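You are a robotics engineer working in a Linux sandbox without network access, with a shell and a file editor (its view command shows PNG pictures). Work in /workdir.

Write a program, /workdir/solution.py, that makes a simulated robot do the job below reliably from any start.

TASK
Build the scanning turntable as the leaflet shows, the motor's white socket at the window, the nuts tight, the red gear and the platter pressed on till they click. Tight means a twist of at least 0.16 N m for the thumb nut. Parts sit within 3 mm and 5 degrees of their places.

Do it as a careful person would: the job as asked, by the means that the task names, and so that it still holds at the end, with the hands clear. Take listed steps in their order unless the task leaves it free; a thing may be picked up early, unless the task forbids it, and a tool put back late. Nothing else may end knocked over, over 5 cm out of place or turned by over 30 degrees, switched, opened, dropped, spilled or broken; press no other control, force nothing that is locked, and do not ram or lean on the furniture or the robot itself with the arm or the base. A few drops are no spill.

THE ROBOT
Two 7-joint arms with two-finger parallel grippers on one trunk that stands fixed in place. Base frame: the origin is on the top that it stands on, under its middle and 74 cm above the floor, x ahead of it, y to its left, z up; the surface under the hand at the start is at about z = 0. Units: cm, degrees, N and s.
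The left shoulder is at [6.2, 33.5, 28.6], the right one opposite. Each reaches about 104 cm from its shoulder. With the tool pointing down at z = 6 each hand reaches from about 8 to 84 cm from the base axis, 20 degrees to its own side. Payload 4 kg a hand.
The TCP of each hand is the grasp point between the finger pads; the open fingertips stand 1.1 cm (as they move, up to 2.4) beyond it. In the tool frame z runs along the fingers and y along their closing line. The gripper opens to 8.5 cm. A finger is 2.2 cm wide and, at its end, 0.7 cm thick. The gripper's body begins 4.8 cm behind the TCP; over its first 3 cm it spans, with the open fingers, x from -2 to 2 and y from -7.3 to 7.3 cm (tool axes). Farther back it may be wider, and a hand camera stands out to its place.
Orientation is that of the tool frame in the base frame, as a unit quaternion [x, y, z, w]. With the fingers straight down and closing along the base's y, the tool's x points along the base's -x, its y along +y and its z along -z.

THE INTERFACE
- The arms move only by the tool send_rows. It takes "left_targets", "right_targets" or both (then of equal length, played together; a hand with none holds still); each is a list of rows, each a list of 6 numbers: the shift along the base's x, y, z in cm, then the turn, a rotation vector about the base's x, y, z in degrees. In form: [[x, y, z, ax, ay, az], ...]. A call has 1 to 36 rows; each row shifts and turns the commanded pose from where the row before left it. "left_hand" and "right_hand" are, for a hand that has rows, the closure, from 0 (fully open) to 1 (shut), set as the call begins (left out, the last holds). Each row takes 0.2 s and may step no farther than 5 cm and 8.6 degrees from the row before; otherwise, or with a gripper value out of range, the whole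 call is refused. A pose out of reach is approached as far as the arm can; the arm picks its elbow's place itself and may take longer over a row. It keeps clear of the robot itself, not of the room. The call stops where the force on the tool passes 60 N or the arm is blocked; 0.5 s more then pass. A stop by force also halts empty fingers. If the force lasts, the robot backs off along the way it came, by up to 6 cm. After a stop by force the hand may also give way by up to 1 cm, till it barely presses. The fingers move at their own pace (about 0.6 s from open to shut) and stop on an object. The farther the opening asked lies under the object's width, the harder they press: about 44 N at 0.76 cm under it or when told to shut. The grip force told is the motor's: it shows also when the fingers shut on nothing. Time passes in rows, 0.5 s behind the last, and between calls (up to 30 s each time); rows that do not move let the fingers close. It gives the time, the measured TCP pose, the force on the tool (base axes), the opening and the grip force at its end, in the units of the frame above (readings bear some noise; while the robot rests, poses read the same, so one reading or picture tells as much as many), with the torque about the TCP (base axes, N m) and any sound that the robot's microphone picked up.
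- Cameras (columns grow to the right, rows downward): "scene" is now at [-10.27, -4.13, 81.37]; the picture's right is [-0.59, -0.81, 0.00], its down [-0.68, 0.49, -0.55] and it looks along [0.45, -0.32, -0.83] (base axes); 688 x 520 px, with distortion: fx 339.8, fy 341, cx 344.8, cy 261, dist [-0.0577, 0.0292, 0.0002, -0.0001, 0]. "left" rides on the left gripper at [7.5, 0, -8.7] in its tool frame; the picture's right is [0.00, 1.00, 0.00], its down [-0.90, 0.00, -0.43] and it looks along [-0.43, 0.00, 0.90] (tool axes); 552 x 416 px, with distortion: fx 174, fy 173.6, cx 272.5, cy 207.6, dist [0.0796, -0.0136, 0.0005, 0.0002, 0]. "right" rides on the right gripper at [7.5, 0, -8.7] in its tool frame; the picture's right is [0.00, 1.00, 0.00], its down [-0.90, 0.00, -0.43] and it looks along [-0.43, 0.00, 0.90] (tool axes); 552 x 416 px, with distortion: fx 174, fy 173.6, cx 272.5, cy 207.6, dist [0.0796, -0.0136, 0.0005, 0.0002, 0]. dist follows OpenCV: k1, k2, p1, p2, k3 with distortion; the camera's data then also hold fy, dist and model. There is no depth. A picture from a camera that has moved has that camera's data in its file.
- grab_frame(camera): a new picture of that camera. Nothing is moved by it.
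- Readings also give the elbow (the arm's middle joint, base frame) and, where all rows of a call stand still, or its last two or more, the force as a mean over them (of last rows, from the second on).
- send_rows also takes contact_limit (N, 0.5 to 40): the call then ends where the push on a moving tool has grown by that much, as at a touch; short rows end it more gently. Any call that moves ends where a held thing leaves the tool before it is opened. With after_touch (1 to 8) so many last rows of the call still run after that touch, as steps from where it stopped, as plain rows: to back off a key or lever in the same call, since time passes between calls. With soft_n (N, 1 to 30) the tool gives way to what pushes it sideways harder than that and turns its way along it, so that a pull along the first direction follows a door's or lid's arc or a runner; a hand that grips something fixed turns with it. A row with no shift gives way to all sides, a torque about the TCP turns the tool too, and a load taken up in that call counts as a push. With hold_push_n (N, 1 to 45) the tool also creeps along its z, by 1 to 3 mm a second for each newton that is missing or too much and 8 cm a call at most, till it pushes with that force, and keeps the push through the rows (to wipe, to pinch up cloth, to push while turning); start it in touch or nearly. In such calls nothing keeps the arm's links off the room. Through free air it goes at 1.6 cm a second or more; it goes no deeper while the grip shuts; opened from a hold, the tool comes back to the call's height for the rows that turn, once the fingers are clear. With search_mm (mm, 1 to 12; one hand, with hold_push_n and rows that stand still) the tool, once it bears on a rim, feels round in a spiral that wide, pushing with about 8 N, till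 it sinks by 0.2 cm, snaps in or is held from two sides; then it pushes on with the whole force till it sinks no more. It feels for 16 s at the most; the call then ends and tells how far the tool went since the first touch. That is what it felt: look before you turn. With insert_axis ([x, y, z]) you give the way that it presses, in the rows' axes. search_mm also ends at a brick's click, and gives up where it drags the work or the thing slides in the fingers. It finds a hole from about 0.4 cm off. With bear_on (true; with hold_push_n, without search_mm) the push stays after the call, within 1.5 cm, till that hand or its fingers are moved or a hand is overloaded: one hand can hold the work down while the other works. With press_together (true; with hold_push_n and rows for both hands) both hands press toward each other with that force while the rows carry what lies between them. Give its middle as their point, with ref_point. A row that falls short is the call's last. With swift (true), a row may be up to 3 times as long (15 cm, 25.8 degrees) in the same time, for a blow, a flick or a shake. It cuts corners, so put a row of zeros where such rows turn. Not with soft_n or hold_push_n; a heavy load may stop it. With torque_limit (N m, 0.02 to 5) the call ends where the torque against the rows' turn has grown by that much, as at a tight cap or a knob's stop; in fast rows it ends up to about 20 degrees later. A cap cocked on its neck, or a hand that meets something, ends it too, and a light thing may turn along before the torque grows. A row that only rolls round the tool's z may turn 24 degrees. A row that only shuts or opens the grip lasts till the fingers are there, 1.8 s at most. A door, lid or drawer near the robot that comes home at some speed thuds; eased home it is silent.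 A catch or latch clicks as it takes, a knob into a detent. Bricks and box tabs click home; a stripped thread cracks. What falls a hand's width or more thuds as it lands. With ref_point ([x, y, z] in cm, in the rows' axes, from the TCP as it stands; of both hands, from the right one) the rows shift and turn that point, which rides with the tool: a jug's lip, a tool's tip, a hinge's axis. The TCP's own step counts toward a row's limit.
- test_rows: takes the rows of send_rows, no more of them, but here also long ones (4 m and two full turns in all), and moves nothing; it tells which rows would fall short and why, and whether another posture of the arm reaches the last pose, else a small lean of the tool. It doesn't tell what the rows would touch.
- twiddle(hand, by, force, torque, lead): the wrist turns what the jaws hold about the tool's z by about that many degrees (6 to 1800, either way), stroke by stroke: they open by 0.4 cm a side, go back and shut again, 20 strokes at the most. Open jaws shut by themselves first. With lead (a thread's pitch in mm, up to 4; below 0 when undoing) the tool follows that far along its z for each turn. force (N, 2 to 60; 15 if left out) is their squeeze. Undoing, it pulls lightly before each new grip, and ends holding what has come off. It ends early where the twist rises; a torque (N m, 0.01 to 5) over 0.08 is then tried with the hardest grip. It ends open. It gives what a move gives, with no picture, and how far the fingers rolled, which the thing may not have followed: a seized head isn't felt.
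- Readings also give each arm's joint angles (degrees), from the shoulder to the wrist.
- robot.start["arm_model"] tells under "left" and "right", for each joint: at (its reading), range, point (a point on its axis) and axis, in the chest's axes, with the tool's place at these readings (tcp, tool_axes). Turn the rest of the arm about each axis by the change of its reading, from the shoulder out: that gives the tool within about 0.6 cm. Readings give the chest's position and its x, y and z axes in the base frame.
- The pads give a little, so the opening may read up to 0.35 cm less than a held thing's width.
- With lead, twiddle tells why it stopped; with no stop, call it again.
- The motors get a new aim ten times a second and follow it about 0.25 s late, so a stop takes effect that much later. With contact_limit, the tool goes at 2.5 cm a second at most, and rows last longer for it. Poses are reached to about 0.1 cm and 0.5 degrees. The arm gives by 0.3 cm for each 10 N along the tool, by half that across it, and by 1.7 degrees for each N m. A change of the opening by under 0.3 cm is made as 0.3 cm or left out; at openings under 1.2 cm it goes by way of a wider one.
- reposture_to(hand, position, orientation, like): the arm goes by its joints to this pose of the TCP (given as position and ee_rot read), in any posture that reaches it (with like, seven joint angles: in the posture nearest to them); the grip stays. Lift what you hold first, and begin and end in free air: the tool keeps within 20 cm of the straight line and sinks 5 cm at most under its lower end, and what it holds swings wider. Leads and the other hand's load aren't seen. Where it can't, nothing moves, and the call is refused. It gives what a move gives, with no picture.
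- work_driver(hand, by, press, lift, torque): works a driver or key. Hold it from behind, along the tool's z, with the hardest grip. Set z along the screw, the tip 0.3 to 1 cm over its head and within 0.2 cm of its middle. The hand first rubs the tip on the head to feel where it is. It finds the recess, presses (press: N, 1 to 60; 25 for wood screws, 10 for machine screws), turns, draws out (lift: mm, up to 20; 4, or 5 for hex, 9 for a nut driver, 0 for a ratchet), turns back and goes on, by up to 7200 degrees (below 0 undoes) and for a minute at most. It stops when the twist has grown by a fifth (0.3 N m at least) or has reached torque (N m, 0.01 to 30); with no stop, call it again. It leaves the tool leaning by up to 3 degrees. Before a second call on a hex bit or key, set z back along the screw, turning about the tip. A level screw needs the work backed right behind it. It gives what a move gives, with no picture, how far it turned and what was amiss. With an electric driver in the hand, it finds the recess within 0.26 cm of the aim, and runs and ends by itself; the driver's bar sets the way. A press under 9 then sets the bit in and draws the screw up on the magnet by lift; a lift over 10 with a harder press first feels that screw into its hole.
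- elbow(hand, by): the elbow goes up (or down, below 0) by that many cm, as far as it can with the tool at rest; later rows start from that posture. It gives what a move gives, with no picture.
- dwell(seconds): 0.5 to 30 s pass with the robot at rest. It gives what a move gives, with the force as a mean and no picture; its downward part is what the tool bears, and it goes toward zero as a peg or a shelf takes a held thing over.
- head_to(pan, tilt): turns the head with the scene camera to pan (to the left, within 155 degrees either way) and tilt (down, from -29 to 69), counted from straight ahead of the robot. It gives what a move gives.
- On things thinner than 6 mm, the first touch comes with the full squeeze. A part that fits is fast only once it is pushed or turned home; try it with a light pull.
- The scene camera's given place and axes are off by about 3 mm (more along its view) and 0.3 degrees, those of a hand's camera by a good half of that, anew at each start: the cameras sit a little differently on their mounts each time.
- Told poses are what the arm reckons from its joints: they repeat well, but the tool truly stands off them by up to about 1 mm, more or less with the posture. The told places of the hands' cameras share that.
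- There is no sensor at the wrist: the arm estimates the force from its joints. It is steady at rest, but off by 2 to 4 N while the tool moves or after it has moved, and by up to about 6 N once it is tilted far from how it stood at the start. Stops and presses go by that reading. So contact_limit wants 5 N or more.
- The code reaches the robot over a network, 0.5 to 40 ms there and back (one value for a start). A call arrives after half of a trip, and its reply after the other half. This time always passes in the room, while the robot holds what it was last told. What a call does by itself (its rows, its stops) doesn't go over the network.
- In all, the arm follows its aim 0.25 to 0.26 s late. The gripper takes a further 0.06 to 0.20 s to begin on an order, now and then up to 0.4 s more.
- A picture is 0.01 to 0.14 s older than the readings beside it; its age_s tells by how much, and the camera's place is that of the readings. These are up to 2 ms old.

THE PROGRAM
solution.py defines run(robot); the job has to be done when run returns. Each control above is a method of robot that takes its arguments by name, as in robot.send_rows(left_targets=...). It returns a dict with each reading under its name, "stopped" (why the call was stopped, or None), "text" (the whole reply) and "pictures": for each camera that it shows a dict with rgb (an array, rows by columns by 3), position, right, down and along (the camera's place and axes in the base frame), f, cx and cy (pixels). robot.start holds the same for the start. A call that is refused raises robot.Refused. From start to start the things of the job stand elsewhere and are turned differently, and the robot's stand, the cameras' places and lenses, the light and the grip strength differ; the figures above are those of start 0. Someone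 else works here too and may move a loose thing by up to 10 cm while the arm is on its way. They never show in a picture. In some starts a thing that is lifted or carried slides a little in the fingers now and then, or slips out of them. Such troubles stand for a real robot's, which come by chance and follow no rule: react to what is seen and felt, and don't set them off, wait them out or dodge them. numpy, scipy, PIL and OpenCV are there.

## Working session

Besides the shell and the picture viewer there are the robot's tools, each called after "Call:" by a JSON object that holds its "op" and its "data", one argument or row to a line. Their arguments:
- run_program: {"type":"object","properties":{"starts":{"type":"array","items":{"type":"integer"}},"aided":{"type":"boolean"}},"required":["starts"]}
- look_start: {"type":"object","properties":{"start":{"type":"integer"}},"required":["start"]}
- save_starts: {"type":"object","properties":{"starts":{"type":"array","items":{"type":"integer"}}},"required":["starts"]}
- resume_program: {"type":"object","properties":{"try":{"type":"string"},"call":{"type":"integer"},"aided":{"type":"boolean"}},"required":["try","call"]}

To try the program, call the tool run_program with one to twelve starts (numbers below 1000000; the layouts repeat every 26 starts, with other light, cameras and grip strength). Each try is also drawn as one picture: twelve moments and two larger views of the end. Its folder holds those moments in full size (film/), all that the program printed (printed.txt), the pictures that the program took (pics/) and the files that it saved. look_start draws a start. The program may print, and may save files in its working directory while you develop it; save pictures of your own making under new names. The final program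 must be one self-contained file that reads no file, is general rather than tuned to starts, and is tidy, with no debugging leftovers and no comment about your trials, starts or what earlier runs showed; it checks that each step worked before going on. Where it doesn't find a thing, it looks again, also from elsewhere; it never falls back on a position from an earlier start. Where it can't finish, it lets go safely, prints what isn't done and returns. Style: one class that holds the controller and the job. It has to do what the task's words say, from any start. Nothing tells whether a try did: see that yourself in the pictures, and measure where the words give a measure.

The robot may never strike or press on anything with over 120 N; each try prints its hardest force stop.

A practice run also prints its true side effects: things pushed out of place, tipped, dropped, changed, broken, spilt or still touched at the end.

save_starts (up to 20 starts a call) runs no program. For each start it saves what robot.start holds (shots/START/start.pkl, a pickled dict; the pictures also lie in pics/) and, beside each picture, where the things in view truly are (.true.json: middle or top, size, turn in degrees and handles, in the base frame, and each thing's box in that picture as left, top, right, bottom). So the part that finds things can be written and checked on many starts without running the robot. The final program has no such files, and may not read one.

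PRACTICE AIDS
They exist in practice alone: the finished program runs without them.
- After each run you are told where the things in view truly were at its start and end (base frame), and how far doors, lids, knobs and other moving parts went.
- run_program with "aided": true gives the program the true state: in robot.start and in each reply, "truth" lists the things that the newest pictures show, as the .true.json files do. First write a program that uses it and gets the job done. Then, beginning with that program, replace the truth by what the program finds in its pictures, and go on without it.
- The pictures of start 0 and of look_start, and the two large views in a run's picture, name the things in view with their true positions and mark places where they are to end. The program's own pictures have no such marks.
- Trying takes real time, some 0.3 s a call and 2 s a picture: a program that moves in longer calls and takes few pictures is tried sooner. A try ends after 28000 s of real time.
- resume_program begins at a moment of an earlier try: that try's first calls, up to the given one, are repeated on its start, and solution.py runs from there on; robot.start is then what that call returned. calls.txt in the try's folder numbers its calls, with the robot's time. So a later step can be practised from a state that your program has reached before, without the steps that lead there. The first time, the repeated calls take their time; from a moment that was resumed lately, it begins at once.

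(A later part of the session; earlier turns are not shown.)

```bash
cd /workdir/dev; cat p5_find.py p6_plan.py
```

```text
# ---------------------------------------------------------------- finding parts

# Each kind's colour beside the board's wood, as ranges of chroma(); the band of its top, as two radii
# and a height, that has this colour; and the support that its edges get where it is well seen.
LOOKS = {
    "base": (((-0.17, 0.0), (-9, -0.12), (-9, -0.3)), (0.0, 7.3, 4.5), 0.5),
    "platter": (((-0.15, -0.02), (-0.4, -0.1), (-0.25, 9)), (0.0, 6.6, 2.8), 0.6),
    "ring": (((-9, -0.3), (-9, -0.4), (-9, 9)), (6.0, 7.1, 1.5), 0.55),
    "bridge": (((-9, -0.27), (-0.05, 9), (-9, 9)), (1.2, 2.1, 1.3), 0.65),
    "motor": (((-0.15, -0.02), (-0.4, -0.1), (-0.55, 9)), (0.0, 2.3, 3.8), 0.5),
    "sun": (((0.35, 9), (-9, 0.35), (-9, 9)), (0.0, 1.6, 1.7), 0.55),
    "planet": (((-0.12, 0.11), (0.16, 9), (-9, 9)), (0.8, 2.3, 1.0), 0.55),
    "nut": (((-0.12, 0.5), (0.25, 9), (-9, 9)), (0.0, 1.25, 1.0), 0.7),
    "bearing": (((-0.1, 9), (-0.4, -0.07), (-9, 9)), (0.0, 1.1, 1.4), 0.55),
    "spacer": (((-0.15, 0.0), (-0.4, -0.07), (-0.7, 9)), (0.0, 0.75, 1.3), 0.5),
}
COUNTS = {kind: 3 if kind in ("planet", "nut", "bearing", "spacer") else 1 for kind in LOOKS if kind != "base"}
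PEG_HEIGHTS = {"spacer": 1.6, "bearing": 2.0}
REPEATS = {"bridge": 120, "motor": 90}
RIM_POINTS = {kind: np.vstack([transform(solid.frame, points) for solid in shape for points, *_ in rims(solid, 0.3)])
              for kind, shape in SHAPES.items()}
RADII = {kind: np.hypot(*points.T[:2]).max() for kind, points in RIM_POINTS.items()}
HEIGHTS = {kind: points[:, 2].max() for kind, points in RIM_POINTS.items()}


def seen_on(view, points):
    """The colours that a view shows at these points, and a weight that favours a look from above."""
    pixels = project(view, points)
    steep = np.maximum(unit(view.pose[:3, 3] - points)[..., 2], 0)
    return sample(view.rgb, pixels), sample(view.clear, pixels) * steep ** 12


def wood_colour(views, board):
    samples = [seen_on(view, grid(board, *BOARD_HALF - 1, 1.0)) for view in views]
    return np.median(np.concatenate([chroma(rgb[weight > 0.01]) for rgb, weight in samples]), 0)


def tint(kind, colour):
    """From 0 to 1: how like the kind's these colours are."""
    low, high = np.transpose(LOOKS[kind][0])
    soft = np.array([0.03, 0.05, 0.15])
    return (ramp(colour, low - soft, low + soft) * ramp(colour, high + soft, high - soft)).prod(-1)


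def blobs(kind, views, wood, area, half):
    """The places in an area where the kind's colour makes a patch of its size, the clearest first."""
    inner, outer, height = LOOKS[kind][1]
    step, border = min(0.4, outer / 5), outer + 1.2
    points = grid(at_height(area, BOARD_TOP + height), half[0] + border, half[1] + border, step)
    total, weights = 0, 1e-4
    for view in views:
        rgb, weight = seen_on(view, points)
        total, weights = total + weight * tint(kind, chroma(rgb) - wood), weights + weight
    radius = np.linalg.norm(grid(np.eye(4), border, border, step), axis=-1)
    band, around = (radius >= inner) & (radius <= outer), (radius > outer + 0.4) & (radius < border)
    score = cv2.filter2D(np.float32(total / weights), -1, np.float32(band / band.sum() - around / around.sum()))
    peaks = (score > 0.15) & (score >= cv2.dilate(score, np.ones((2 * round(outer / step) + 1,) * 2)))
    peaks &= (abs(transform(inverse(area), points)[..., :2]) <= half).all(-1)
    order = np.argsort(-score[peaks])
    return list(zip(score[peaks][order], points[peaks][order]))


def align(shape, frame, views, reach, others=()):
    """Shifts a shape level, within reach, to where its edges find most support. Gives that and the pose."""
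    shifts = grid(np.eye(4), reach, reach, min(0.25, reach / 6)).reshape(-1, 3)
    total, count = np.zeros(len(shifts)), 1
    for view in views:
        points, along = edges_seen(placed(frame, shape), view, others)
        if len(points):
            points, along = (values[::len(values) // 120 + 1] for values in (points, along))
            across = normals(view, points, along)[1]
            total += support(view, project(view, shifts[:, None] + points), across).sum(1)
            count += len(points)
    return total.max() / count, shift(*shifts[total.argmax()]) @ frame


def centre_of(kind, frame):
    return transform(frame, HEIGHTS[kind] / 2 * UP)


def span(part):
    """The heights of a part's lowest and highest points."""
    heights = transform(part.frame, RIM_POINTS[part.kind])[:, 2]
    return heights.min(), heights.max()


def lying(kind, place, attitude, floor):
    """The pose of a part that lies on a floor of this height, its middle over a place."""
    frame = shift(*place[:2]) @ attitude @ shift(z=-HEIGHTS[kind] / 2)
    return shift(z=floor - transform(frame, RIM_POINTS[kind])[:, 2].min()) @ frame


def resting_poses(kind, place, board):
    """The ways a part may lie near a place: each a pose, and its slack for refine()."""
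    local = transform(inverse(board), place)[:2]
    beyond = abs(local) - BOARD_HALF
    floors = [floor for floor, there in ((BOARD_TOP, beyond.max() < 1), (0, beyond.max() > 0)) if there]
    spins = [turn(z=yaw) for yaw in range(0, REPEATS.get(kind, 1), 8)]
    spin_slack = 5 * (kind in REPEATS)
    flips = (0, 180) if kind in ("nut", "planet") else (0,)
    for floor in floors + ([PEG_HEIGHTS[kind]] if kind in PEG_HEIGHTS else []):
        for attitude in (turn(x=flip) @ spin for flip in flips for spin in spins):
            yield lying(kind, place, attitude, floor), (0.5, 0.5, 0, 0, 0, spin_slack)
    if RADII[kind] < 3:
        for floor in floors:
            for yaw in range(0, 360, 20):
                yield lying(kind, place, turn(z=yaw) @ turn(x=90), floor), (0.3, 0.02, 0.3, 2, 8, 0)
            for yaw in range(0, 360, 30) if kind == "nut" else ():
                yield lying(kind, place, turn(z=yaw) @ turn(x=40), floor), (0.3, 0.3, 0.2, 4, 6, 0)
    for axis in np.flatnonzero((abs(beyond) < RADII[kind] + 0.7) & (beyond[::-1] < RADII[kind])):
        outward = board[:3, axis] * np.sign(local[axis])
        for tilt in (12, 20, 28, 38) if RADII[kind] < 5 else ():
            for spin in spins:
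                attitude = turn(*tilt * np.cross(UP, outward)) @ spin
                yield lying(kind, place, attitude, 0), (0.4, 0.4, 0.3, 6, 6, spin_slack)


def overlap(kind, frame, views, wood, others):
    """From 0 to 1: how much of a part's silhouette has its colour, and how well the two patches match."""
    size = np.hypot(RADII[kind], HEIGHTS[kind] / 2)
    both, whole, either = 0, 1e-6, 1e-6
    for view in views:
        points = grid(pose(centre_of(kind, frame), view.pose[:3, :3]), 1.2 * size, 1.2 * size, size / 12)
        depths = np.linspace(1.3, -1.3, 41)[:, None] * size
        rays = points[..., None, :] + unit(view.pose[:3, 3] - points)[..., None, :] * depths
        within = distance(placed(frame, SHAPES[kind]), rays) < 0.03
        inside = within.any(-1)
        front = np.take_along_axis(rays, np.where(inside, within.argmax(-1), 14)[..., None, None], -2)[..., 0, :]
        seen = in_sight(view, front, others)
        coloured = tint(kind, chroma(sample(view.rgb, project(view, points))) - wood)
        both += (seen * inside * coloured).sum()
        whole += (seen * inside).sum()
        either += (seen * np.maximum(inside, coloured)).sum()
    return both / whole, both / either


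def locate(kind, place, views, wood, board, reach, others):
    """The part of this kind that best fits the views near a place, with a score that is 1 for a good fit."""
    def rated(score, frame, slack):
        match = overlap(kind, frame, views, wood, others)[1]
        score /= LOOKS[kind][2]
        return SimpleNamespace(kind=kind, frame=frame, slack=slack, score=score, match=match,
                               merit=score + 2 * match - 0.08 * (slack[2] > 0))

    def refined(start):
        frame = refine(SHAPES[kind], start.frame, views, start.slack, others, (2.0, 1.2))[0]
        frame, score, _ = refine(SHAPES[kind], frame, views, start.slack, others, (2.0, 1.2))
        return rated(score, frame, start.slack)

    starts = [rated(*align(SHAPES[kind], frame, views, reach, others), slack)
              for frame, slack in resting_poses(kind, place, board)]
    return max(map(refined, sorted(starts, key=lambda start: -start.merit)[:6]), key=lambda fit: fit.merit)


def best_views(views, place, count):
    return sorted(views, key=lambda view: -seen_on(view, place)[1])[:count]


def solids(parts):
    return [solid for part in parts for solid in placed(part.frame, SHAPES[part.kind])]


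def find_parts(kind, count, views, wood, board, area, half, known):
    """Up to count parts of a kind in an area, other than the known parts, the surest first."""
    found = []
    for colour, place in blobs(kind, views, wood, area, half)[:count + 6]:
        near = [part for part in known if apart(part.frame, shift(*place)) < RADII[part.kind] + RADII[kind] + 4]
        if any(part.kind not in ("ring", "bridge") and apart(part.frame, shift(*place)) < RADII[part.kind]
               for part in near + found) or (len(found) >= count and colour < 0.7 * found[count - 1].colour):
            continue
        part = locate(kind, place, best_views(views, place, 3), wood, board, 0.8 + RADII[kind] / 8,
                      solids(near) + placed(board, SHAPES["board"]))
        part.colour = colour
        if part.score > 0.4 and part.score + colour + part.match > 1.7:
            found.append(part)
    return sorted(found, key=lambda part: -part.score - part.colour - part.match)[:count]


# Each gear's teeth: their number, a circle that runs through them, and how their colour is mixed.
TEETH = {"sun": (12, 1.45, 1.1, (1, -0.7, -0.7)), "planet": (18, 2.15, 1.05, (0.4, 0.6, -1.2)),
         "ring": (48, 6.05, 1.05, (-1.2, 0, 1))}


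def to_tooth(kind, frame, views, others=()):
    """A gear's pose turned about its axis till a tooth lies along its x, and how clear the teeth are."""
    count, radius, height, mix = TEETH[kind]
    angles = np.arange(0, 360, 30 / count)
    points, wave, size = transform(frame, polar(radius, angles, height)), 0, 1e-6
    others = [*others, *placed(frame, [solid for solid in SHAPES[kind] if solid.crisp])]
    for view in views:
        seen, values = in_sight(view, points, others), sample(view.rgb, project(view, points)) @ mix
        windows = (np.arange(len(angles))[:, None] + np.arange(12)) % len(angles)
        waves = (values * np.exp(1j * np.radians(count * angles)))[windows].sum(1)[seen[windows].all(1)]
        wave, size = wave + waves.sum(), size + abs(waves).sum()
    return frame @ turn(z=np.angle(wave, deg=True) / count), abs(wave) / size


def fit_board(near, views):
    """The board's pose, from views of the hand's camera and a rough pose."""
    starts = [align(SHAPES["board"], near @ turn(z=yaw), views, 3) for yaw in np.arange(-3, 3.1, 0.75)]
    return refine(SHAPES["board"], max(starts, key=lambda start: start[0])[1], views, (1, 1, 0, 0, 0, 2), widths=(4, 3, 2))[0]


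def find_base(assembly, near, views, reach):
    """The pose of the base, with what is mounted in it, within reach of a pose, and its edges' support."""
    walls, inside = assembly[:3], assembly[3:]
    frame = align(walls[:1], near, views, reach)[1]
    frame = refine(walls, frame, views, (0.5, 0.5, 0, 0, 0, 0))[0]
    for yaws in (range(0, 120, 3), (0, 120, 240)):
        turns = [frame @ turn(z=yaw) for yaw in yaws]
        frame = max(turns, key=lambda way: align(inside, way, views, 0.05, placed(frame, walls))[0])
        frame, score, _ = refine(assembly, frame, views, (0.5, 0.5, 0, 0, 0, 3))
    return frame, score


def fit_camera(near, views, more_views):
    """From views all round the empty base: its pose, its edges' support, and how the camera sits on its mount."""
    shape, fits = SHAPES["base"], []
    mounts = [shift(*offset) for offset in grid(np.eye(4), 0.4, 0.4, 0.2).reshape(-1, 3)]
    near = align(shape[:1], near, views, 3)[1]

    def through(mount, views):
        return [seen_from(np.eye(4), view, mount) for view in views]

    for mount in sorted(mounts, key=lambda mount: -align(shape[:3], near, through(mount, views), 0.7)[0])[:4]:
        base = find_base(shape, near, through(mount, views), 0.7)[0]
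        for widths in ((3, 2, 1.5), (1.5, 1, 1)):
            base, score, change = refine(shape, base, through(mount, views + more_views), (1, 1, 0.02, 0.1, 0.1, 3), (),
                                         widths, (0.2, 0.2, 0.3, 0.15, 0.15, 0.15))
            mount = mount @ change
        fits.append((base, score, mount))
    return max(fits, key=lambda fit: fit[1])


SOCKET = prism(oblong(0.8, 0.3), 0.3, 1.0, at=(0, -2.42, 0))


def socket_score(frame, views):
    """How well the views show a socket at the motor's -y side: its edges, and a patch as grey as the lid."""
    motor, greyer = placed(frame, SHAPES["motor"]), []
    points = transform(frame, [[(x, y, 0.9) for x in xs for y in (-2.45, -2.6)]
                               for xs in ((-0.5, -0.2, 0.2, 0.5), (-1.7, -1.4, 1.4, 1.7))])
    lid = transform(frame, polar(1.6, np.arange(0, 360, 45), 3.8))
    for view in views:
        if in_sight(view, points, motor).all():
            on, beside, grey = (chroma(sample(view.rgb, project(view, patch))).mean(0)[:2] for patch in (*points, lid))
            greyer.append(np.linalg.norm(beside - grey) - np.linalg.norm(on - grey))
    return align([SOCKET], frame, views, 0.1, motor)[0] + 2 * np.mean(greyer or 0)


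def to_socket(frame, views):
    """The motor's pose turned by quarters till its socket is at its -y side, and the lead over the next best."""
    turns = [frame @ turn(z=yaw) for yaw in (0, 90, 180, 270)]
    scores = [socket_score(way, views) for way in turns]
    return turns[np.argmax(scores)], np.diff(np.sort(scores))[-1]


# ---------------------------------------------------------------- holding and seating parts

ANY_WAY = range(0, 180, 15)

# Each kind's width between the pads; the fingertips' height over its foot; the directions, in its own
# frame, that the pads' faces may run in; and how far from its axis they pinch, along and across these.
GRIPS = {
    "motor": (4.2, 2.7, (90,), (0.9, 0)),
    "sun": (1.6, 1.85, ANY_WAY, (0, 0)),
    "spacer": (1.4, 0.3, ANY_WAY, (0, 0)),
    "bearing": (2.2, 0.2, ANY_WAY, (0, 0)),
    "planet": (4.9, 0.25, range(0, 180, 20), (0, 0)),
    "ring": (0.4, 1.2, range(0, 360, 15), (0, 6.92)),
    "bridge": (4.2, 0.65, POST_ANGLES, (0.7, 0)),
    "nut": (2.4, 0.55, ANY_WAY, (0, 0)),
    "platter": (2.2, 3.1, ANY_WAY, (0, 0)),
}

# In the leaflet's order, as heights of a kind's foot over the base's: where it sits in the end, where
# it may first meet something, below which it has surely entered, and where the hand lets go of it.
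# Last, the step by which it may be turned on its seat.
SEATS = {kind: SimpleNamespace(home=home, meets=meets, entered=entered, release=release, step=step)
         for kind, (home, meets, entered, release, step) in {
    "motor": (1.2, 2.7, 2.15, 1.2, 360),
    "sun": (5.2, 7.4, 6.7, 5.3, 15),
    "spacer": (4.5, 8.8, 8.0, 5.0, 15),
    "bearing": (5.5, 8.8, 8.58, 5.5, 15),
    "planet": (5.5, 6.7, 5.85, 5.5, 20),
    "ring": (5.4, 6.7, 5.6, 5.4, 7.5),
    "bridge": (6.2, 8.8, 7.0, 6.2, 120),
    "nut": (7.6, 8.8, 8.55, 8.2, 15),
    "platter": (6.8, 7.9, 7.3, 6.9, 15),
}.items()}

FASTENED = ("sun", "bearing", "nut", "platter")
THREAD_PITCH = 1.25  # mm
TIGHT = 0.28  # N m as the arm reads it, which leaves room for the reading's error
ATTEMPTS = 7

# What stands round the board, in its frame: the leaflet on its stand, and the screen behind that.
FURNITURE = [*placed(shift(0, 15, -BOARD_TOP) @ turn(x=-29), [prism(oblong(25, 8), -9, 32, at=(0, 8, 0))]),
             prism(oblong(90, 20), -2, 90, at=(0, 72, 0))]
ARM_FOOT = [prism(6.5, 0, 34)]
PEG = [prism(0.45, 0, 1.9)]


def holds(kind, lean, slide, sink=0.0):
    """Tool poses, in a part's frame, that grip it: with a lean, slid along the pads, and lower than usual."""
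    width, tips, angles, pinch = GRIPS[kind]
    lift = shift(x=slide, z=tips - sink + PAD_HALF * abs(np.sin(np.radians(lean))))
    return np.array([turn(z=angle) @ shift(*pinch) @ turn(z=flip) @ lift @ pointing_down((0, 0, 0), 0, lean)
                     @ shift(z=-fingertip(width)) for angle in angles for flip in (0, 180)])


def awkward_holds(kind, best_lean):
    """The values for holds() at which the pads still lie well on a part, the best first."""
    ways = []
    for lean, slide, sink in product(range(-60, 61, 6), (0, -0.35, 0.35, -0.7, 0.7), (0, -0.25, 0.1, 0.4, 0.7)):
        slope = np.tan(np.radians(max(abs(lean), 0.1)))
        from_corner = PAD_HALF * np.cos(np.radians(lean)) + slide * np.copysign(1, lean)
        bite = HEIGHTS[kind] - max(GRIPS[kind][1] - sink + max(from_corner * slope, -from_corner / slope), 0)
        if bite > 0.25:
            cost = abs(abs(lean) - best_lean) / 50 + 0.4 * abs(slide) + 1.5 * abs(sink) - min(bite, 0.7)
            ways.append((cost, lean, slide, sink))
    return [way[1:] for way in sorted(ways)]


def clearance(tools, points, obstacles):
    """For each tool pose, how far these points, which ride with the tool, stay from the obstacles."""
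    tools = np.asarray(tools)
    return distance(obstacles, points @ tools[:, :3, :3].transpose(0, 2, 1) + tools[:, None, :3, 3]).min(1)


def planet_phase(post, sun):
    """The turn, in the base's frame, at which a planet on a post meshes with a sun that is turned so."""
    return POST_ANGLES[post] + 170 + (POST_ANGLES[post] - sun) * 12 / 18


def ring_phase(planets):
    """The turn at which the ring meshes best with planets that are turned so."""
    angles = np.array(POST_ANGLES)
    return np.angle(np.exp(1j * np.radians(48 * angles - 180 - 18 * (angles - planets))).sum(), deg=True) / 48
```

```bash
cd /workdir/dev; sed -n 1,380p p7_job.py
```

```text
# ---------------------------------------------------------------- the job

class TurntableBuilder:
    """Finds the kit's parts with a hand's camera and mounts them one by one.

    A step that goes wrong raises RuntimeError; mount() then looks afresh and tries it again.
    """

    def __init__(self, robot):
        self.robot, self.state = robot, robot.start
        self.hand = "right"
        self.shoulders = {"left": np.array([6.0, 33.0, 28.6]), "right": np.array([6.0, -33.0, 28.6])}
        self.lens = None                  # the camera's told pose in the tool frame
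        self.correction = np.eye(4)       # its true pose in the told one
        self.board = self.wood = self.base = None
        self.room = []                    # the solids of the furniture and of the robot's own feet
        self.fixtures = []                # those of the pegs, and of whatever else was met on the board
        self.loose = []                   # parts that lie about, posed in the robot's frame
        self.sought = []                  # those that the hand has gone for in vain since its last grip
        self.mounted = {}                 # parts by (kind, post), posed in the base's frame
        self.held = None                  # the part in the hand, posed in the tool frame
        self.seat = None                  # where the part was last taken to, in the base's frame
        self.clicked = False              # whether it has been heard to click home
        self.ceiling = BOARD_TOP + HEIGHTS["base"]  # the height of the highest thing on the board

    # ------------------------------------------------------------ readings and moves

    def reading(self, name):
        return self.state[f"{self.hand}_{name}"]

    def tool(self):
        return pose(self.reading("position"), Rotation.from_quat(self.reading("ee_rot")).as_matrix())

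    def call(self, control, **arguments):
        """Works one of the robot's controls. Notices a click, and the loss of the held part."""
        reply = getattr(self.robot, control)(**arguments)
        self.state = {**self.state, **reply}
        self.clicked |= any(sound in str(reply.get("heard")) for sound in ("snap", "click"))
        if self.held and (self.reading("finger_gap") < 0.6 * GRIPS[self.held.kind][0]
                          or "left the tool" in str(reply.get("stopped"))):
            kind, self.held = self.held.kind, None
            raise RuntimeError(f"the {kind} slipped out of the fingers")
        return reply

    def send(self, rows, gap=None, **options):
        if gap is not None:
            options[f"{self.hand}_hand"] = float(1 - gap / FULL_GAP)
        for first in range(0, len(rows), 36):
            options[f"{self.hand}_targets"] = np.array(rows[first:first + 36]).tolist()
            if self.call("send_rows", **options)["stopped"]:
                break

    def follow(self, poses, gap=None, **options):
        poses = [self.tool(), *poses]
        self.send([difference(before, after) for before, after in zip(poses, poses[1:])], gap, **options)

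    def stay(self, count, gap=None, **options):
        self.send(np.zeros((count, 6)), gap, **options)

    def set_gap(self, gap):
        self.stay(1, gap)
        self.stay(1)

    def slide(self, target, gap=None, **options):
        self.follow(line(self.tool(), target), gap, **options)

    def settle(self, target):
        """Works off what is left of the way to a pose."""
        for _ in range(3):
            error = difference(self.tool(), target)
            if abs(error[:3]).max() > 0.025 or abs(error[3:]).max() > 0.25:
                self.slide(target)

    def carried_points(self):
        """Points on the hand, open or shut, and on what it holds, in the tool frame."""
        held = [transform(self.held.frame, RIM_POINTS[self.held.kind])] if self.held else []
        return np.vstack([hand_points(0.0), hand_points(FULL_GAP), *held])

    def raised(self, tool, extra=0.0):
        """The tool pose lifted, if need be, till the hand and its load pass over everything on the board."""
        lowest = transform(tool, self.carried_points())[:, 2].min()
        return shift(z=max(0, self.ceiling + 1.2 + extra - lowest)) @ tool

    def rise(self):
        if self.raised(self.tool())[2, 3] > self.tool()[2, 3] + 0.3:
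            self.slide(self.raised(self.tool()))

    def travel(self, target, gap):
        """Goes above the kit and round the furniture, and comes straight down to a pose. Tells if it got there."""
        start, shoulder = self.tool(), self.shoulders[self.hand]
        for extra in range(0, 31, 5):
            lifted, over = self.raised(start, extra), self.raised(target, extra)
            way = sweep(shoulder, lifted, over)
            if clearance(way, self.carried_points(), self.room).min() > 0:
                break
        else:
            raise RuntimeError("there is no free way")
        self.follow((line(start, lifted) + [lifted] if extra else []) + way, gap)
        if self.is_at(over) and over[2, 3] > target[2, 3] + 0.1:
            self.slide(target)
        return self.is_at(target)

    def is_at(self, target):
        error = difference(self.tool(), target)
        return abs(error[:3]).max() < 1 and abs(error[3:]).max() < 4

    def swing(self):
        """How far the elbow has swung aside."""
        return abs(self.reading("joint angles")[2])

    def go(self, target, gap=None):
        """Takes the tool to a pose; changes the arm's posture where that is in the way."""
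        self.rise()
        if self.swing() > 50:
            self.call("elbow", hand=self.hand, by=20)
        if self.swing() > 100 or not self.travel(target, gap):
            self.reposture()
            if not self.travel(target, gap):
                raise RuntimeError("the arm falls short of its aim")

    def reposture(self, around=None):
        """Brings the arm, by its joints, to an easy posture high above the table."""
        if around is None:
            around = bearing(self.board[:3, 3] - self.shoulders[self.hand]) - 20
        target = at_height(pointing_down(self.shoulders[self.hand] + polar(40, around), around), 41)
        self.slide(at_height(self.tool(), 41))
        self.call("reposture_to", hand=self.hand, position=target[:3, 3].tolist(), like=[around, 15, 0, 80, 0, 85, 0],
                  orientation=Rotation.from_matrix(target[:3, :3]).as_quat().tolist())

    def park(self):
        """Takes the hand as far from the board as it can without nearing the screen."""
        places = {around: transform(inverse(self.board), self.shoulders[self.hand] + polar(40, around))
                  for around in range(-35, 36, 10)}
        self.reposture(max((around for around in places if places[around][1] < 36),
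                           key=lambda around: np.hypot(*places[around][:2])))

    # ------------------------------------------------------------ choosing poses

    def assembly(self):
        return SHAPES["base"] + solids(self.mounted.values())

    def obstacles(self, near, without=None):
        """The solids of the kit round a pose."""
        parts = [part for part in self.loose if part is not without and apart(part.frame, near) < 40]
        return solids(parts) + self.fixtures + placed(self.base, self.assembly())

    def feasible(self, tools):
        """Whether the arm reaches these tool poses with its forearm clear of the furniture."""
        tools = np.asarray(tools)
        elbow, wrist = arm_joints(self.shoulders[self.hand], tools)
        forearm = wrist + np.linspace(0, 1, 6)[:, None, None] * (elbow - wrist)
        return arm_reaches(self.shoulders[self.hand], tools) & (distance(self.room, forearm).min(0) > 6.5)

    def rank(self, tools, gaps, obstacles, costs=0.0):
        """The indices of the tool poses that are in reach and clear at these openings, the best first."""
        tools = np.asarray(tools)
        lifted = np.array([at_height(tool, max(tool[2, 3], 14.5)) for tool in tools])
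        usable = np.flatnonzero(self.feasible(tools) & self.feasible(lifted) & (abs(tools[:, 2, 1]) < 0.13))
        if not len(usable):
            return []
        points = np.vstack([hand_points(gap) for gap in gaps])
        floor = placed(self.board, SHAPES["board"] + [prism(200, -9, -BOARD_TOP)])
        room = clearance(tools[usable], points, obstacles + self.room)
        free = (room > 0.15) & (clearance(tools[usable], points, floor) > 0.1)
        headings = np.array([heading_of(tool) for tool in tools[usable]])
        outward = bearing((tools[usable, :3, 3] - self.shoulders[self.hand]).T)
        cost = (np.broadcast_to(costs, len(tools))[usable] + 2 * np.maximum(0.9 - room, 0)
                + 0.003 * abs(wrap(headings - outward)) + 0.002 * abs(wrap(headings - heading_of(self.tool()))))
        return usable[free][np.argsort(cost[free])].tolist()

    def viewpoint(self, target, offset, height=0.0):
        """A tool pose from which the camera, about this level offset away, sees the target."""
        shoulder, wanted = self.shoulders[self.hand], np.asarray(target) + offset
        outward = unit((wanted - shoulder) * (1, 1, 0))
        tools, costs = [], []
        for lean in (0, 12, -12, -24, -36):
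            level = max(height, self.raised(pointing_down((0, 0, 0), 0, lean))[2, 3])
            for roll in range(-120, 121, 15):
                heading = bearing(outward) + roll
                attitude = pointing_down((0, 0, level), heading, lean)
                for back in (0, 2, -2, 4, -4, 7, -7, 10, -10, 14, -14, 20):
                    tools.append(shift(*(wanted - back * outward - (attitude @ self.lens)[:3, 3])[:2]) @ attitude)
                    costs.append(abs(back) + 0.15 * abs(lean) + 0.01 * abs(roll)
                                 + 0.02 * abs(wrap(heading - heading_of(self.tool()))))
        cameras = np.array(tools) @ self.lens
        x, y, z = (unit(target - cameras[:, :3, 3])[:, None] @ cameras[:, :3, :3])[:, 0].T
        costs = costs + 30 * (ramp(abs(x / z), 0.9, 1.4) + ramp(y / z, -0.8, -1.2) + ramp(y / z, 0.1, 0.5)) + 99 * (z < 0)
        for index in np.argsort(np.where(self.feasible(tools), costs, np.inf))[:200]:
            if clearance([tools[index]], self.carried_points(), self.room)[0] > 1:
                return tools[index]
        raise RuntimeError("there is no place to look from")

    # ------------------------------------------------------------ looking

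    def snapshot(self):
        time.sleep(0.25)  # a picture is older than its readings, so the arm has to be at rest before
        picture = self.call("grab_frame", camera=self.hand)["pictures"][self.hand]
        return picture, self.tool(), self.reading("finger_gap")

    def look(self):
        return make_view(*self.snapshot(), self.correction)

    def look_round(self, target, angles, radius=10.0):
        """Views of a point from these directions."""
        views = []
        for angle in angles:
            self.go(self.viewpoint(target, polar(radius, angle)), None if self.held else FULL_GAP)
            views.append(self.look())
        return views

    def find_bench(self):
        """Finds the board with the head's camera, and so where the furniture stands."""
        self.board = find_board(make_view(self.state["pictures"]["scene"]))
        for pan in (None, 0, -35, 35):
            if self.board is None:
                if pan is None:
                    for self.hand in HANDS:
                        self.slide(at_height(self.tool(), 41))
                else:
                    self.call("head_to", pan=pan, tilt=55)
                self.board = find_board(make_view(self.call("grab_frame", camera="scene")["pictures"]["scene"]))
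        if self.board is None:
            raise RuntimeError("the board is not to be seen")
        self.room = placed(self.board, FURNITURE) + [
            solid for shoulder in self.shoulders.values() for solid in placed(shift(*shoulder[:2]), ARM_FOOT)]

    def get_ready(self):
        """Parks the left hand and brings the right one over the board."""
        self.lens = inverse(self.tool()) @ make_view(self.state["pictures"][self.hand]).pose
        self.find_bench()
        self.hand = "left"
        self.park()
        self.hand = "right"
        self.reposture()

    def calibrate(self, shots):
        """Finds the base in a survey's snapshots, and from views all round it how the camera sits."""
        overviews = [make_view(*shot) for shot in shots]
        self.board = fit_board(self.board, overviews)
        self.wood = wood_colour(overviews, self.board)
        places = blobs("base", overviews, self.wood, self.board, BOARD_HALF)
        if not places:
            raise RuntimeError("the base is not to be seen")
        centre = places[0][1]
        outward, views = bearing(centre - self.shoulders[self.hand]), []
        for roll, height in ((-115, 16), (0, 14), (115, 16)):
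            self.go(pointing_down((*centre[:2], height), outward + roll), FULL_GAP)
            views.append(make_view(*self.snapshot()))
        self.go(self.viewpoint(centre, 0, 15))
        views.append(make_view(*self.snapshot()))
        base, score, correction = fit_camera(shift(*centre[:2], BOARD_TOP), views, best_views(overviews, centre, 4))
        if score < 0.38:
            raise RuntimeError("the base is not where it was seen")
        self.base, self.correction = shift(*base[:2, 3], BOARD_TOP) @ turn(z=bearing(base[:3, 0])), correction

    def survey(self, wide=False):
        """Looks over the whole board and its surroundings, and finds the base and the parts not yet mounted."""
        xs, ys = ((-36, -22, -7, 7, 22, 36), (-20, -6, 8)) if wide else ((-28, -14, 0, 14, 28), (-13, 3))
        places = [transform(self.board, (x, y, 0)) for row, y in enumerate(ys) for x in xs[::(-1) ** row]]
        shots = []
        for place in places:
            self.go(self.viewpoint(place, 0, 18), FULL_GAP)
            shots.append(self.snapshot())
        if self.base is None:
            self.calibrate(shots)
        views = [make_view(*shot, self.correction) for shot in shots]
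        self.track_base(best_views(views, self.base[:3, 3], 4))
        known = [SimpleNamespace(kind="base", frame=self.base)]
        for kind, count in COUNTS.items():
            count -= sum(part.kind == kind for part in self.mounted.values())
            vain = [part.frame for part in self.sought if part.kind == kind]
            if count:
                found = find_parts(kind, count + len(vain) // 2, views, self.wood, self.board, self.board @ shift(y=-1),
                                   BOARD_HALF + (14 + 6 * wide, 6.5), known)
                known += sorted(found, key=lambda part: sum(apart(part.frame, place) < 2 for place in vain) // 2)[:count]
        self.loose = known[1:]
        if not self.fixtures:
            self.fixtures = [solid for part in self.loose if part.kind in PEG_HEIGHTS and part.frame[2, 3] > BOARD_TOP + 0.2
                             for solid in placed(shift(*part.frame[:2, 3], BOARD_TOP), PEG)]

    def track_base(self, views, cover=()):
        """Brings the base's pose up to date. Where it isn't at its place, looks round for it and tells so."""
        cover = [*cover, *solids([self.in_hand()] if self.held else [])]
        frame = align(self.assembly(), self.base, views, 0.9, cover)[1]
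        frame, score, _ = refine(self.assembly(), frame, views, (0.5, 0.5, 0, 0, 0, 3), cover)
        self.note("base", score=score, moved=difference(self.base, frame)[[0, 1, 5]])
        there = score > 0.3
        if not there:
            views = self.look_round(self.base[:3, 3] + 5 * UP, heading_of(self.tool()) + np.array([0, 120, 240]), 6)
            frame, score = find_base(self.assembly(), self.base, views, 12)
            self.note("base anew", score=score, moved=difference(self.base, frame)[[0, 1, 5]])
            if score < 0.3:
                raise RuntimeError("the base is not to be seen")
        self.base = frame
        return there

    def follow_base(self, views, seated=None):
        """The same in the midst of a step, with a part of this kind on the seat. The platter hides the base."""
        cover = placed(self.base @ self.seat, SHAPES[seated]) if seated else []
        if seated != "platter" and not self.track_base(views, cover):
            raise RuntimeError("the base has been moved")

    def track_gears(self, views, cover):
        """Brings the turns of the mounted gears up to date."""
        for part in self.mounted.values():
            if part.kind in TEETH:
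                others = placed(self.base, solids(other for other in self.mounted.values() if other is not part))
                frame, clear = to_tooth(part.kind, self.base @ part.frame, views, others + cover)
                self.note("teeth", kind=part.kind, clear=clear, turn=difference(self.base @ part.frame, frame)[5])
                if clear > 0.8:
                    part.frame = inverse(self.base) @ frame

    def in_hand(self):
        """The held part, posed in the robot's frame."""
        return SimpleNamespace(kind=self.held.kind, frame=self.tool() @ self.held.frame)

    def track_held(self, view):
        """Brings the held part's pose in the fingers up to date, and checks that it hasn't slid in them."""
        kind, before = self.held.kind, self.in_hand().frame
        pinch = self.tool() @ shift(z=fingertip(GRIPS[kind][0]) - 0.5)
        shape = placed(inverse(pinch) @ before, SHAPES[kind])
        droop, twist = kind == "ring", kind in ("ring", "bridge")
        starts = [align(shape, pinch @ turn(x=angle), [view], 0.2) for angle in np.arange(-8 * droop, 8 * droop + 0.1, 0.5)]
        near, score, _ = refine(shape, max(starts, key=lambda start: start[0])[1], [view], (0.3, 0.1 * (not droop), 0, droop, 1, twist))
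        far = align(shape, near, [view], 0.9)[1]
        for _ in range(3):
            far, far_score, _ = refine(shape, far, [view], (0.4, 0.1, 0.4, 2 * droop, 3, twist))
        near, far = (moved @ inverse(pinch) @ before for moved in (near, far))
        way = np.linalg.norm(transform(far, RIM_POINTS[kind]) - transform(near if droop else before, RIM_POINTS[kind]), axis=1).max()
        self.held.slid = way > 0.35 + RADII[kind] / 40 and far_score > score + 0.03 or apart(near, before) > 0.35
        self.note("held", kind=kind, score=score / LOOKS[kind][2], moved=difference(before, near), far=far_score / LOOKS[kind][2], way=way)
        if max(score, far_score) > 0.4 * LOOKS[kind][2]:
            self.held.frame = inverse(self.tool()) @ (far if self.held.slid else near)
        if self.held.slid:
            raise RuntimeError(f"the {kind} has slid in the fingers")

    def inspect(self, part):
        """Looks at a loose part from all sides and brings its pose up to date."""
        centre = centre_of(part.kind, part.frame)
        if part.kind == "motor":
            views = self.look_round(centre, bearing(part.frame[:3, 0]) + np.arange(4) * 90, 11)
        else:
            outward = bearing(centre - self.shoulders[self.hand])
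            views = self.look_round(centre, outward + np.array([-120, 0, 120]), 10 - RADII[part.kind] / 2)
        known = [SimpleNamespace(kind="base", frame=self.base)] + [other for other in self.loose if other is not part]
        found = find_parts(part.kind, 1, views, self.wood, self.board, shift(*centre), np.array([2.5, 2.5]), known)
        if not found:
            raise RuntimeError(f"the {part.kind} is no longer where it was seen")
        part.frame = found[0].frame
        self.note("inspect", kind=part.kind, score=found[0].score, colour=found[0].colour, frame=part.frame)
        if part.kind in TEETH:
            part.frame = to_tooth(part.kind, part.frame, views)[0]
        if part.kind == "motor":
            part.frame, lead = to_socket(part.frame, views)
            self.note("socket", lead=lead, yaw=bearing(part.frame[:3, 0]))

    # ------------------------------------------------------------ handling

    def seats(self, kind, post):
        """The poses, in the base's frame, in which a part may sit at its place."""
        def yaw(*key):
            return bearing(self.mounted[key].frame[:3, 0])

        phase = 0
        if kind == "planet":
            phase = planet_phase(post, yaw("sun", None))
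        if kind == "ring":
            phase = ring_phase(np.array([yaw("planet", index) for index in range(3)]))
        place = shift(*(POSTS[post] if post is not None else (0, 0, 0))) @ shift(z=SEATS[kind].home)
        return np.array([place @ turn(z=phase + angle) for angle in np.arange(0, 360, SEATS[kind].step)])

    def best_seat(self, kind, post, hold):
        """The seat that suits a part held so, or None."""
        seats, width = self.seats(kind, post), GRIPS[kind][0]
        tools = shift(z=SEATS[kind].release - SEATS[kind].home) @ self.base @ seats @ hold
        inward = (unit(self.base[:2, 3] - tools[:, :2, 3]) * tools[:, :2, 0]).sum(1)
        order = self.rank(tools, (width, width + 0.9), self.obstacles(self.base), -0.3 * inward * (post is not None))
        return seats[order[0]] if order else None
```

```bash
cd /workdir/dev; sed -n 381,760p p7_job.py
```

```text
    def grip_for_seat(self, part, frame, post):
        """A hold by which the part, if it lies at this pose, can go straight to its seat; or None."""
        width, obstacles = GRIPS[part.kind][0], self.obstacles(frame, part)
        leans = (0,) if part.kind == "ring" else (0, -6, 6, -12, 12, -18, 18)  # a slanted pinch lets the ring droop
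        for lean in leans if tilt_of(frame) < 45 else ():
            options = holds(part.kind, lean, -0.02 * lean)
            for index in self.rank(frame @ options, (width, width + 1.4), obstacles)[:8]:
                if self.best_seat(part.kind, post, options[index]) is not None:
                    return options[index]
        return None

    def free_spots(self, part, attitude, hold):
        """Poses on free parts of the board at which a part held so can be let go in this attitude."""
        kind, width, obstacles = part.kind, GRIPS[part.kind][0], self.obstacles(self.board, part)
        lowest = transform(lying(kind, UP, attitude, 0) @ hold, hand_points(width))[:, 2].min()
        places = grid(self.board, *BOARD_HALF - min(RADII[kind], 3) - 1.5, 1.5).reshape(-1, 3)
        room = distance(obstacles, places + np.array([0.3, 1.2, 2.0, 3.0])[:, None, None] * UP).min(0) - RADII[kind]
        cost = (0.1 * np.linalg.norm(places - part.frame[:3, 3], axis=1) + 3 * np.maximum(4 - room, 0)
                + 0.3 * abs(np.linalg.norm(places - self.shoulders[self.hand], axis=1) - 55))
        cost[(room < 0.5) | (lowest < -0.6)] = np.inf
        for _ in range(14):
            if np.isfinite(cost.min()):
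                place = places[cost.argmin()]
                cost[np.linalg.norm(places - place, axis=1) < 4] = np.inf
                goals = np.array([lying(kind, place, turn(z=yaw) @ attitude, BOARD_TOP + max(0.15 - lowest, 0))
                                  for yaw in range(0, 360, 15)])
                yield from goals[self.rank(goals @ hold, (width, width + 0.9), obstacles)[:1 if RADII[kind] > 5 else 8]]

    def lay_anew(self, part, post):
        """Takes a part as it lies and lays it upright within easy reach; one upside down goes on its side first."""
        kind, width = part.kind, GRIPS[part.kind][0]
        flipped, obstacles = tilt_of(part.frame) > 120, self.obstacles(part.frame, part)
        up = shift(z=HEIGHTS[kind]) @ turn(x=180) if flipped else np.eye(4)
        ways = awkward_holds(kind, 45 * (tilt_of(part.frame) > 60))

        def can_go_on(goal):
            if not flipped:
                inward = unit((self.shoulders[self.hand] - goal[:3, 3]) * (1, 1, 0))
                return all(self.grip_for_seat(part, shift(*miss * inward) @ goal, post) is not None for miss in (0.5, 0))
            tools = goal @ np.concatenate([holds(kind, *way) for way in ways[:4]])
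            return bool(self.rank(tools, (width, width + 1.4), self.obstacles(goal, part)))

        for way in ways:
            options = up @ holds(kind, *way)
            for hold in options[self.rank(part.frame @ options, (width, width + 1.4), obstacles)[:2]]:
                attitudes = [turn(*angle * hold[:3, 1]) for angle in ((90, -90) if flipped else (0,))]
                attitude = min(attitudes, key=lambda turned: (turned @ hold)[2, 2])
                for goal in filter(can_go_on, self.free_spots(part, attitude, hold)):
                    self.note("relay", way=way, pick=part.frame @ hold, put=goal @ hold)
                    self.take(part, hold)
                    return self.lay_down(goal)
        raise RuntimeError(f"the {kind} lies where the hand can't take it")

    def take(self, part, hold):
        """Grips a part and lifts it."""
        kind, width, tool = part.kind, GRIPS[part.kind][0], part.frame @ hold
        self.go(shift(z=span(part)[1] + 1.5 - transform(tool, hand_points(width))[:, 2].min()) @ tool, width + 1.4)
        score, frame = align(SHAPES[kind], part.frame, [self.look()], 0.6, self.obstacles(part.frame, part))
        self.note("last look", kind=kind, score=score, moved=difference(part.frame, frame)[:2])
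        if score < 0.4 * LOOKS[kind][2] or apart(frame, part.frame) > 0.45:
            raise RuntimeError(f"the {kind} is no longer where it was seen")
        self.slide(shift(z=0.3) @ tool, contact_limit=9)
        if self.tool()[2, 3] > tool[2, 3] + 0.6:
            raise RuntimeError(f"the fingers met something on their way down to the {kind}")
        self.settle(shift(z=0.3 * (kind == "ring")) @ tool)
        if kind == "ring":  # its wall is low, so the inner finger goes right down onto its teeth
            self.slide(shift(z=-0.25) @ tool, contact_limit=5)
        frame = inverse(self.tool()) @ part.frame
        self.set_gap(0.0)
        self.note("grip", kind=kind, gap=self.reading("finger_gap"), off=frame[:3, 3] - inverse(hold)[:3, 3])
        if abs(self.reading("finger_gap") - width) > 0.3:
            self.set_gap(width + 1.4)
            raise RuntimeError(f"the fingers did not close properly on the {kind}")
        self.loose = [other for other in self.loose if other is not part]
        frame = shift(*(frame - inverse(hold))[:3, 3] * (1, 0, 1)) @ inverse(hold)
        self.held = SimpleNamespace(kind=kind, frame=frame, hold=hold, slid=False)
        self.clicked, self.sought = False, []

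    def let_go(self):
        """Opens the fingers a little; gives the part, posed in the robot's frame."""
        part, self.held = self.in_hand(), None
        self.ceiling = max(BOARD_TOP + HEIGHTS["base"], span(part)[1])
        self.set_gap(GRIPS[part.kind][0] + 0.9)
        return part

    def lay_down(self, goal):
        """Sets the held part down at a pose on the board."""
        tool = goal @ inverse(self.held.frame)
        self.go(shift(z=5) @ tool)
        self.slide(shift(z=-0.05 - 0.5 * self.held.slid) @ tool, contact_limit=6)
        if self.tool()[2, 3] > tool[2, 3] + 1.3:
            self.fixtures += placed(goal, SHAPES[self.held.kind])
            raise RuntimeError(f"something is in the way of laying the {self.held.kind} down")
        self.loose.append(self.let_go())
        self.rise()
        return self.loose[-1]

    def put_away(self):
        """Lays the held part upright on a free spot."""
        for goal in self.free_spots(self.in_hand(), np.eye(4), inverse(self.held.frame)):
            return self.lay_down(goal)
        raise RuntimeError(f"there is no room to lay the {self.held.kind} down")

    def fetch(self, kind, post):
        """Takes the nearest part of a kind so that it can go to its seat."""
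        if self.base is None:
            self.survey()
        parts = [part for part in self.loose if part.kind == kind]
        if not parts:
            raise RuntimeError(f"no {kind} is to be seen")
        part = min(parts, key=lambda part: apart(part.frame, self.base) + tilt_of(part.frame))
        self.sought.append(part)
        for _ in range(4):
            self.inspect(part)
            hold = self.grip_for_seat(part, part.frame, post)
            if hold is not None:
                return self.take(part, hold)
            part = self.lay_anew(part, post)
        raise RuntimeError(f"the {kind} won't lie so that it can be mounted")

    # ------------------------------------------------------------ mounting

    def tool_at(self, height, offset=np.eye(4)):
        """The tool pose that has the held part over its seat, its foot at this height over the base's."""
        return self.base @ at_height(self.seat, height) @ offset @ inverse(self.held.frame)

    def foot_height(self):
        return self.in_hand().frame[2, 3] - self.base[2, 3]

    def aim(self, post, closely):
        """Looks at the base and, if closely, at the held part and the gears. Brings the seat up to date."""
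        view = self.look()
        if closely:
            self.track_held(view)
        self.follow_base([view])
        if closely and self.held.kind in ("planet", "ring"):
            self.track_gears([view], solids([self.in_hand()]))
        self.seat = max(self.seats(self.held.kind, post), key=lambda seat: seat[:3, 0] @ self.seat[:3, 0])

    def hover(self, post):
        """Brings the held part over its seat, by sight."""
        kind = self.held.kind
        self.seat = self.best_seat(kind, post, self.held.hold)
        if self.seat is None:
            raise RuntimeError(f"the {kind} can't be brought to its seat as it is held")
        tool = self.raised(self.tool_at(12.0))
        back = unit(tool[:3, 0] * (1, 1, 0)) * (3 if kind == "platter" else 0)
        self.go(shift(*(self.base[:3, 3] - (tool @ self.lens)[:3, 3] - back)[:2]) @ tool)
        self.aim(post, True)
        self.go(self.tool_at(9.9))
        if kind != "platter":
            self.aim(post, kind != "ring")
        self.settle(self.tool_at(9.6))

    def rock_in(self):
        """Bears on the ring while it rocks about its axis and circles, ever wider, till its teeth have found the planets'."""
        count = np.arange(1, 25)
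        size = ramp(np.minimum(count, 24 - count), 0, 2)
        for radius, angle, force in ((0.1, 2, 6), (0.14, 4, 8), (0.22, 4, 10), (0.22, 5, 10), (0.28, 5, 12), (0.2, 4, 10)):
            height = self.foot_height()
            is_down = height < SEATS["ring"].entered
            if is_down:  # once more, for the side away from the fingers
                radius, angle, force = 0.12, 4, 8
            self.follow([self.tool_at(height, shift(*circle) @ turn(z=yaw)) for circle, yaw
                         in zip(polar(radius * size, 60 * count), angle * size * np.sin(count * np.pi / 4))], hold_push_n=force)
            self.note("rocked", foot=self.foot_height(), force=self.reading("contact_force"))
            if is_down:
                return

    def sink(self):
        """Lowers the held part towards its seat till it meets something."""
        kind, levels = self.held.kind, SEATS[self.held.kind]
        outward = shift(*unit(self.seat[:3, 3] @ self.seat[:3, :3] * (1, 1, 0)) * 0.2 * (kind == "planet"))
        if levels.meets < 8.5:
            self.slide(self.tool_at(levels.meets + 0.6, outward), contact_limit=8)
        if self.foot_height() > levels.meets + 0.95:
            return
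        self.settle(self.tool_at(levels.meets + 0.25, outward))
        if kind == "planet":
            self.slide(self.tool_at(6.4, outward), contact_limit=6)
            if self.foot_height() < 6.55:
                self.settle(self.tool_at(6.35))
        self.slide(self.tool_at(levels.release - 0.1), contact_limit=7)

    def lower(self):
        """Puts the held part on its seat, feeling for the way in where it meets something, and lets go."""
        kind, levels = self.held.kind, SEATS[self.held.kind]
        self.sink()
        self.note("lowered", kind=kind, foot=self.foot_height(), off=difference(self.base @ self.seat, self.in_hand().frame)[:2], force=self.reading("contact_force"))
        if kind == "ring":
            if self.foot_height() < levels.meets + 0.2:
                self.rock_in()
        elif self.foot_height() > levels.entered:
            self.stay(5, hold_push_n=10, search_mm=3, insert_axis=[0, 0, -1])
            self.note("searched", foot=self.foot_height(), off=difference(self.base @ self.seat, self.in_hand().frame)[:2], text=self.state["stopped"])
        if self.foot_height() > levels.entered:
            raise RuntimeError(f"the {kind} did not go onto its seat")
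        if kind in ("bearing", "motor") and self.foot_height() > levels.home + 0.1:
            self.slide(shift(z=levels.home - self.foot_height()) @ self.tool(), contact_limit=22)
            self.note("pushed", foot=self.foot_height(), force=self.reading("contact_force"))
        return self.let_go()

    def touch(self, kind, gap):
        """Sets the fingertips on a mounted part. Gives the tool's height at which the part is home."""
        top = shift(z=HEIGHTS[kind] + fingertip(gap)) @ self.seat
        tools = np.array([top @ pointing_down((0, 0, 0), heading) for heading in range(0, 360, 15)])
        order = self.rank(shift(z=0.2) @ self.base @ tools, (gap,), self.obstacles(self.base))
        if not order:
            raise RuntimeError(f"the fingers can't get at the {kind}")
        self.go(self.raised(self.base @ tools[order[0]], 0.3), gap)
        self.follow_base([self.look()], kind)
        tool = self.base @ tools[order[0]]
        self.settle(self.raised(tool, 0.3))
        self.slide(shift(z=-0.4) @ tool, contact_limit=8)
        self.note("touch", kind=kind, high=self.tool()[2, 3] - tool[2, 3], force=self.reading("contact_force"))
        if self.tool()[2, 3] < tool[2, 3] - 0.3:
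            raise RuntimeError(f"the {kind} is not on its seat")
        return tool[2, 3]

    def press(self, kind):
        """Presses a part home, harder if need be: a bearing astride its post, the others till they click."""
        home = self.touch(kind, 1.2 if kind == "bearing" else 0.0)
        for force in (25, 33, 39, 45, 45, None):
            if force:
                self.stay(10, hold_push_n=force)
            else:
                self.send([(0, 0, -0.15, 0, 0, 0)] * 11)
            high = self.tool()[2, 3] - home
            self.note("press", high=high, clicked=self.clicked, force=self.reading("contact_force"))
            if high < 0.15 if kind == "bearing" else self.clicked:
                return self.slide(shift(z=2.0) @ self.tool())
        raise RuntimeError(f"the {kind} won't be pressed home")

    def tighten(self):
        """Grips the nut hard, bears down on it, and turns it slowly. Tells whether the twist rose as on a tight one."""
        self.set_gap(0.0)
        rest, twist = self.reading("moment")[2], 0.0
        for _ in range(7):
            self.send([(0, 0, 0, 0, 0, -0.75)] * 4, hold_push_n=15)
            twist = self.reading("moment")[2] - rest
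            self.note("tighten", twist=twist, rest=rest, z=self.tool()[2, 3], gap=self.reading("finger_gap"))
            if twist > TIGHT:
                break
        self.set_gap(GRIPS["nut"][0] + 0.9)
        return twist > TIGHT

    def screw_on(self, nut):
        """Runs the nut that stands on its post down, and tightens it."""
        width, tips = GRIPS["nut"][:2]
        home = (self.base @ self.seat)[:3, 3] + (tips + fingertip(width)) * UP
        tool = pointing_down(home + (nut.frame[2, 3] - (self.base @ self.seat)[2, 3]) * UP, heading_of(self.tool()))
        if apart(self.tool(), tool) > 0.6:
            self.go(tool, width + 0.9)
        self.settle(tool)
        for _ in range(6):
            stopped = self.call("twiddle", hand=self.hand, by=900, force=15, torque=0.2, lead=THREAD_PITCH)["stopped"]
            high = self.tool()[2, 3] - home[2]
            self.note("twiddle", high=high, off=(self.tool()[:3, 3] - home)[:2], stopped=stopped, rolled=self.state.get("fingers rolled"), joints=self.reading("joint angles"))
            if stopped and high < 0.3 and self.tighten():
                return
            if high < -0.35:
                break
            self.call("elbow", hand=self.hand, by=20)
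        raise RuntimeError("the nut won't come tight")

    def on_seat(self, kind):
        """The part that is seen on or near the seat, or None."""
        levels, centre = SEATS[kind], centre_of(kind, self.base @ self.seat)
        angles = bearing(self.base[:3, 3] - centre + 0.01) + np.array([-70, 70])
        views = self.look_round(centre, angles, 4 + RADII[kind])
        self.follow_base(views, kind)
        seat, others, fits = self.base @ self.seat, placed(self.base, self.assembly()), []
        for lift in np.arange(0, max(levels.meets - levels.home, 1) + 0.3, 0.5):
            for reach in (0.05, 1.5) if RADII[kind] > 2 else (0.05,):
                frame = align(SHAPES[kind], shift(z=lift) @ seat, views, reach, others)[1]
                for _ in range(1 + (reach > 1)):
                    frame, score, _ = refine(SHAPES[kind], frame, views, (0.2, 0.2, 0.3, 4, 4, 2 * (kind in REPEATS)), others)
                fits.append((score / LOOKS[kind][2] - 0.05 * reach, frame))
        score, frame = max(fits, key=lambda fit: fit[0])
        coloured = overlap(kind, frame, views, self.wood, others)[0]
        self.note("on seat", kind=kind, score=score, colour=coloured, off=difference(seat, frame))
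        if kind in TEETH:
            frame = to_tooth(kind, frame, views, others)[0]
        if kind == "planet":
            self.track_gears(views, placed(frame, SHAPES[kind]))
        return SimpleNamespace(kind=kind, frame=frame) if score * coloured > 0.44 else None

    def is_centred(self, part):
        return apart(part.frame, self.base @ self.seat) < (0.6 if part.kind == "platter" else 0.3)

    def is_home(self, part):
        return self.is_centred(part) and abs(span(part)[1] - (self.base @ self.seat)[2, 3] - HEIGHTS[part.kind]) < 0.42

    def recover(self, kind, post, attempt):
        """Takes stock after a trouble. Gives the part if it is on its seat and only has to be fastened."""
        self.rise()
        if self.held:
            if self.held.slid or attempt % 2 == 0:
                self.put_away()
                self.seat = None
            return None
        part = self.on_seat(kind) if self.seat is not None else None
        if part is None:
            self.seat = None
            self.survey(wide=attempt > 2)
        elif self.is_home(part) or kind in FASTENED and self.is_centred(part):
            return part
        else:
            hold = self.grip_for_seat(part, part.frame, post)
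            self.take(part, hold) if hold is not None else self.lay_anew(part, post)
        return None

    def mount(self, kind, post):
        """Mounts one part and checks it; takes stock and tries again where a step goes wrong."""
        self.seat = None
        for attempt in range(ATTEMPTS):
            try:
                part = self.recover(kind, post, attempt) if attempt else None
                if part is None:
                    if not self.held:
                        self.fetch(kind, post)
                    self.hover(post)
                    part = self.lower()
                if kind == "nut":
                    self.screw_on(part)
                elif kind in FASTENED:
                    self.press(kind)
                part = self.on_seat(kind)
                if part is None or not self.is_home(part):
                    raise RuntimeError(f"the {kind} is not seen at its place")
                yaw = bearing((inverse(self.base) @ part.frame)[:3, 0]) - bearing(self.seat[:3, 0])
                self.mounted[kind, post] = SimpleNamespace(kind=kind, frame=self.seat @ turn(z=yaw))
                return
            except (RuntimeError, self.robot.Refused) as trouble:
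                print(f"{kind}: {trouble}")
                self.note("TROUBLE", what=str(trouble))
        raise RuntimeError(f"the {kind} could not be mounted")

    def withdraw(self):
        """Lays down what is still held, at the last wherever it is, and takes the hand away."""
        for attempt in range(4):
            try:
                self.rise()
                if self.held and attempt < 3:
                    self.put_away()
                elif self.held:
                    self.slide(at_height(self.tool(), 2), contact_limit=6)
                    self.let_go()
                return self.reposture() if self.board is not None else None
            except (RuntimeError, self.robot.Refused) as trouble:
                print(f"While withdrawing: {trouble}")

    def note(self, *args, **values):
        pass

    def run(self):
        steps = [(kind, post) for kind in SEATS for post in (range(3) if COUNTS[kind] == 3 else [None])]
        try:
            self.get_ready()
            for kind, post in steps:
                self.mount(kind, post)
            print("The turntable is built.")
        except (RuntimeError, self.robot.Refused) as trouble:
            print(f"Stopped: {trouble}. Not mounted: {', '.join(step[0] for step in steps if step not in self.mounted)}.")
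        self.withdraw()


def run(robot):
    TurntableBuilder(robot).run()
```

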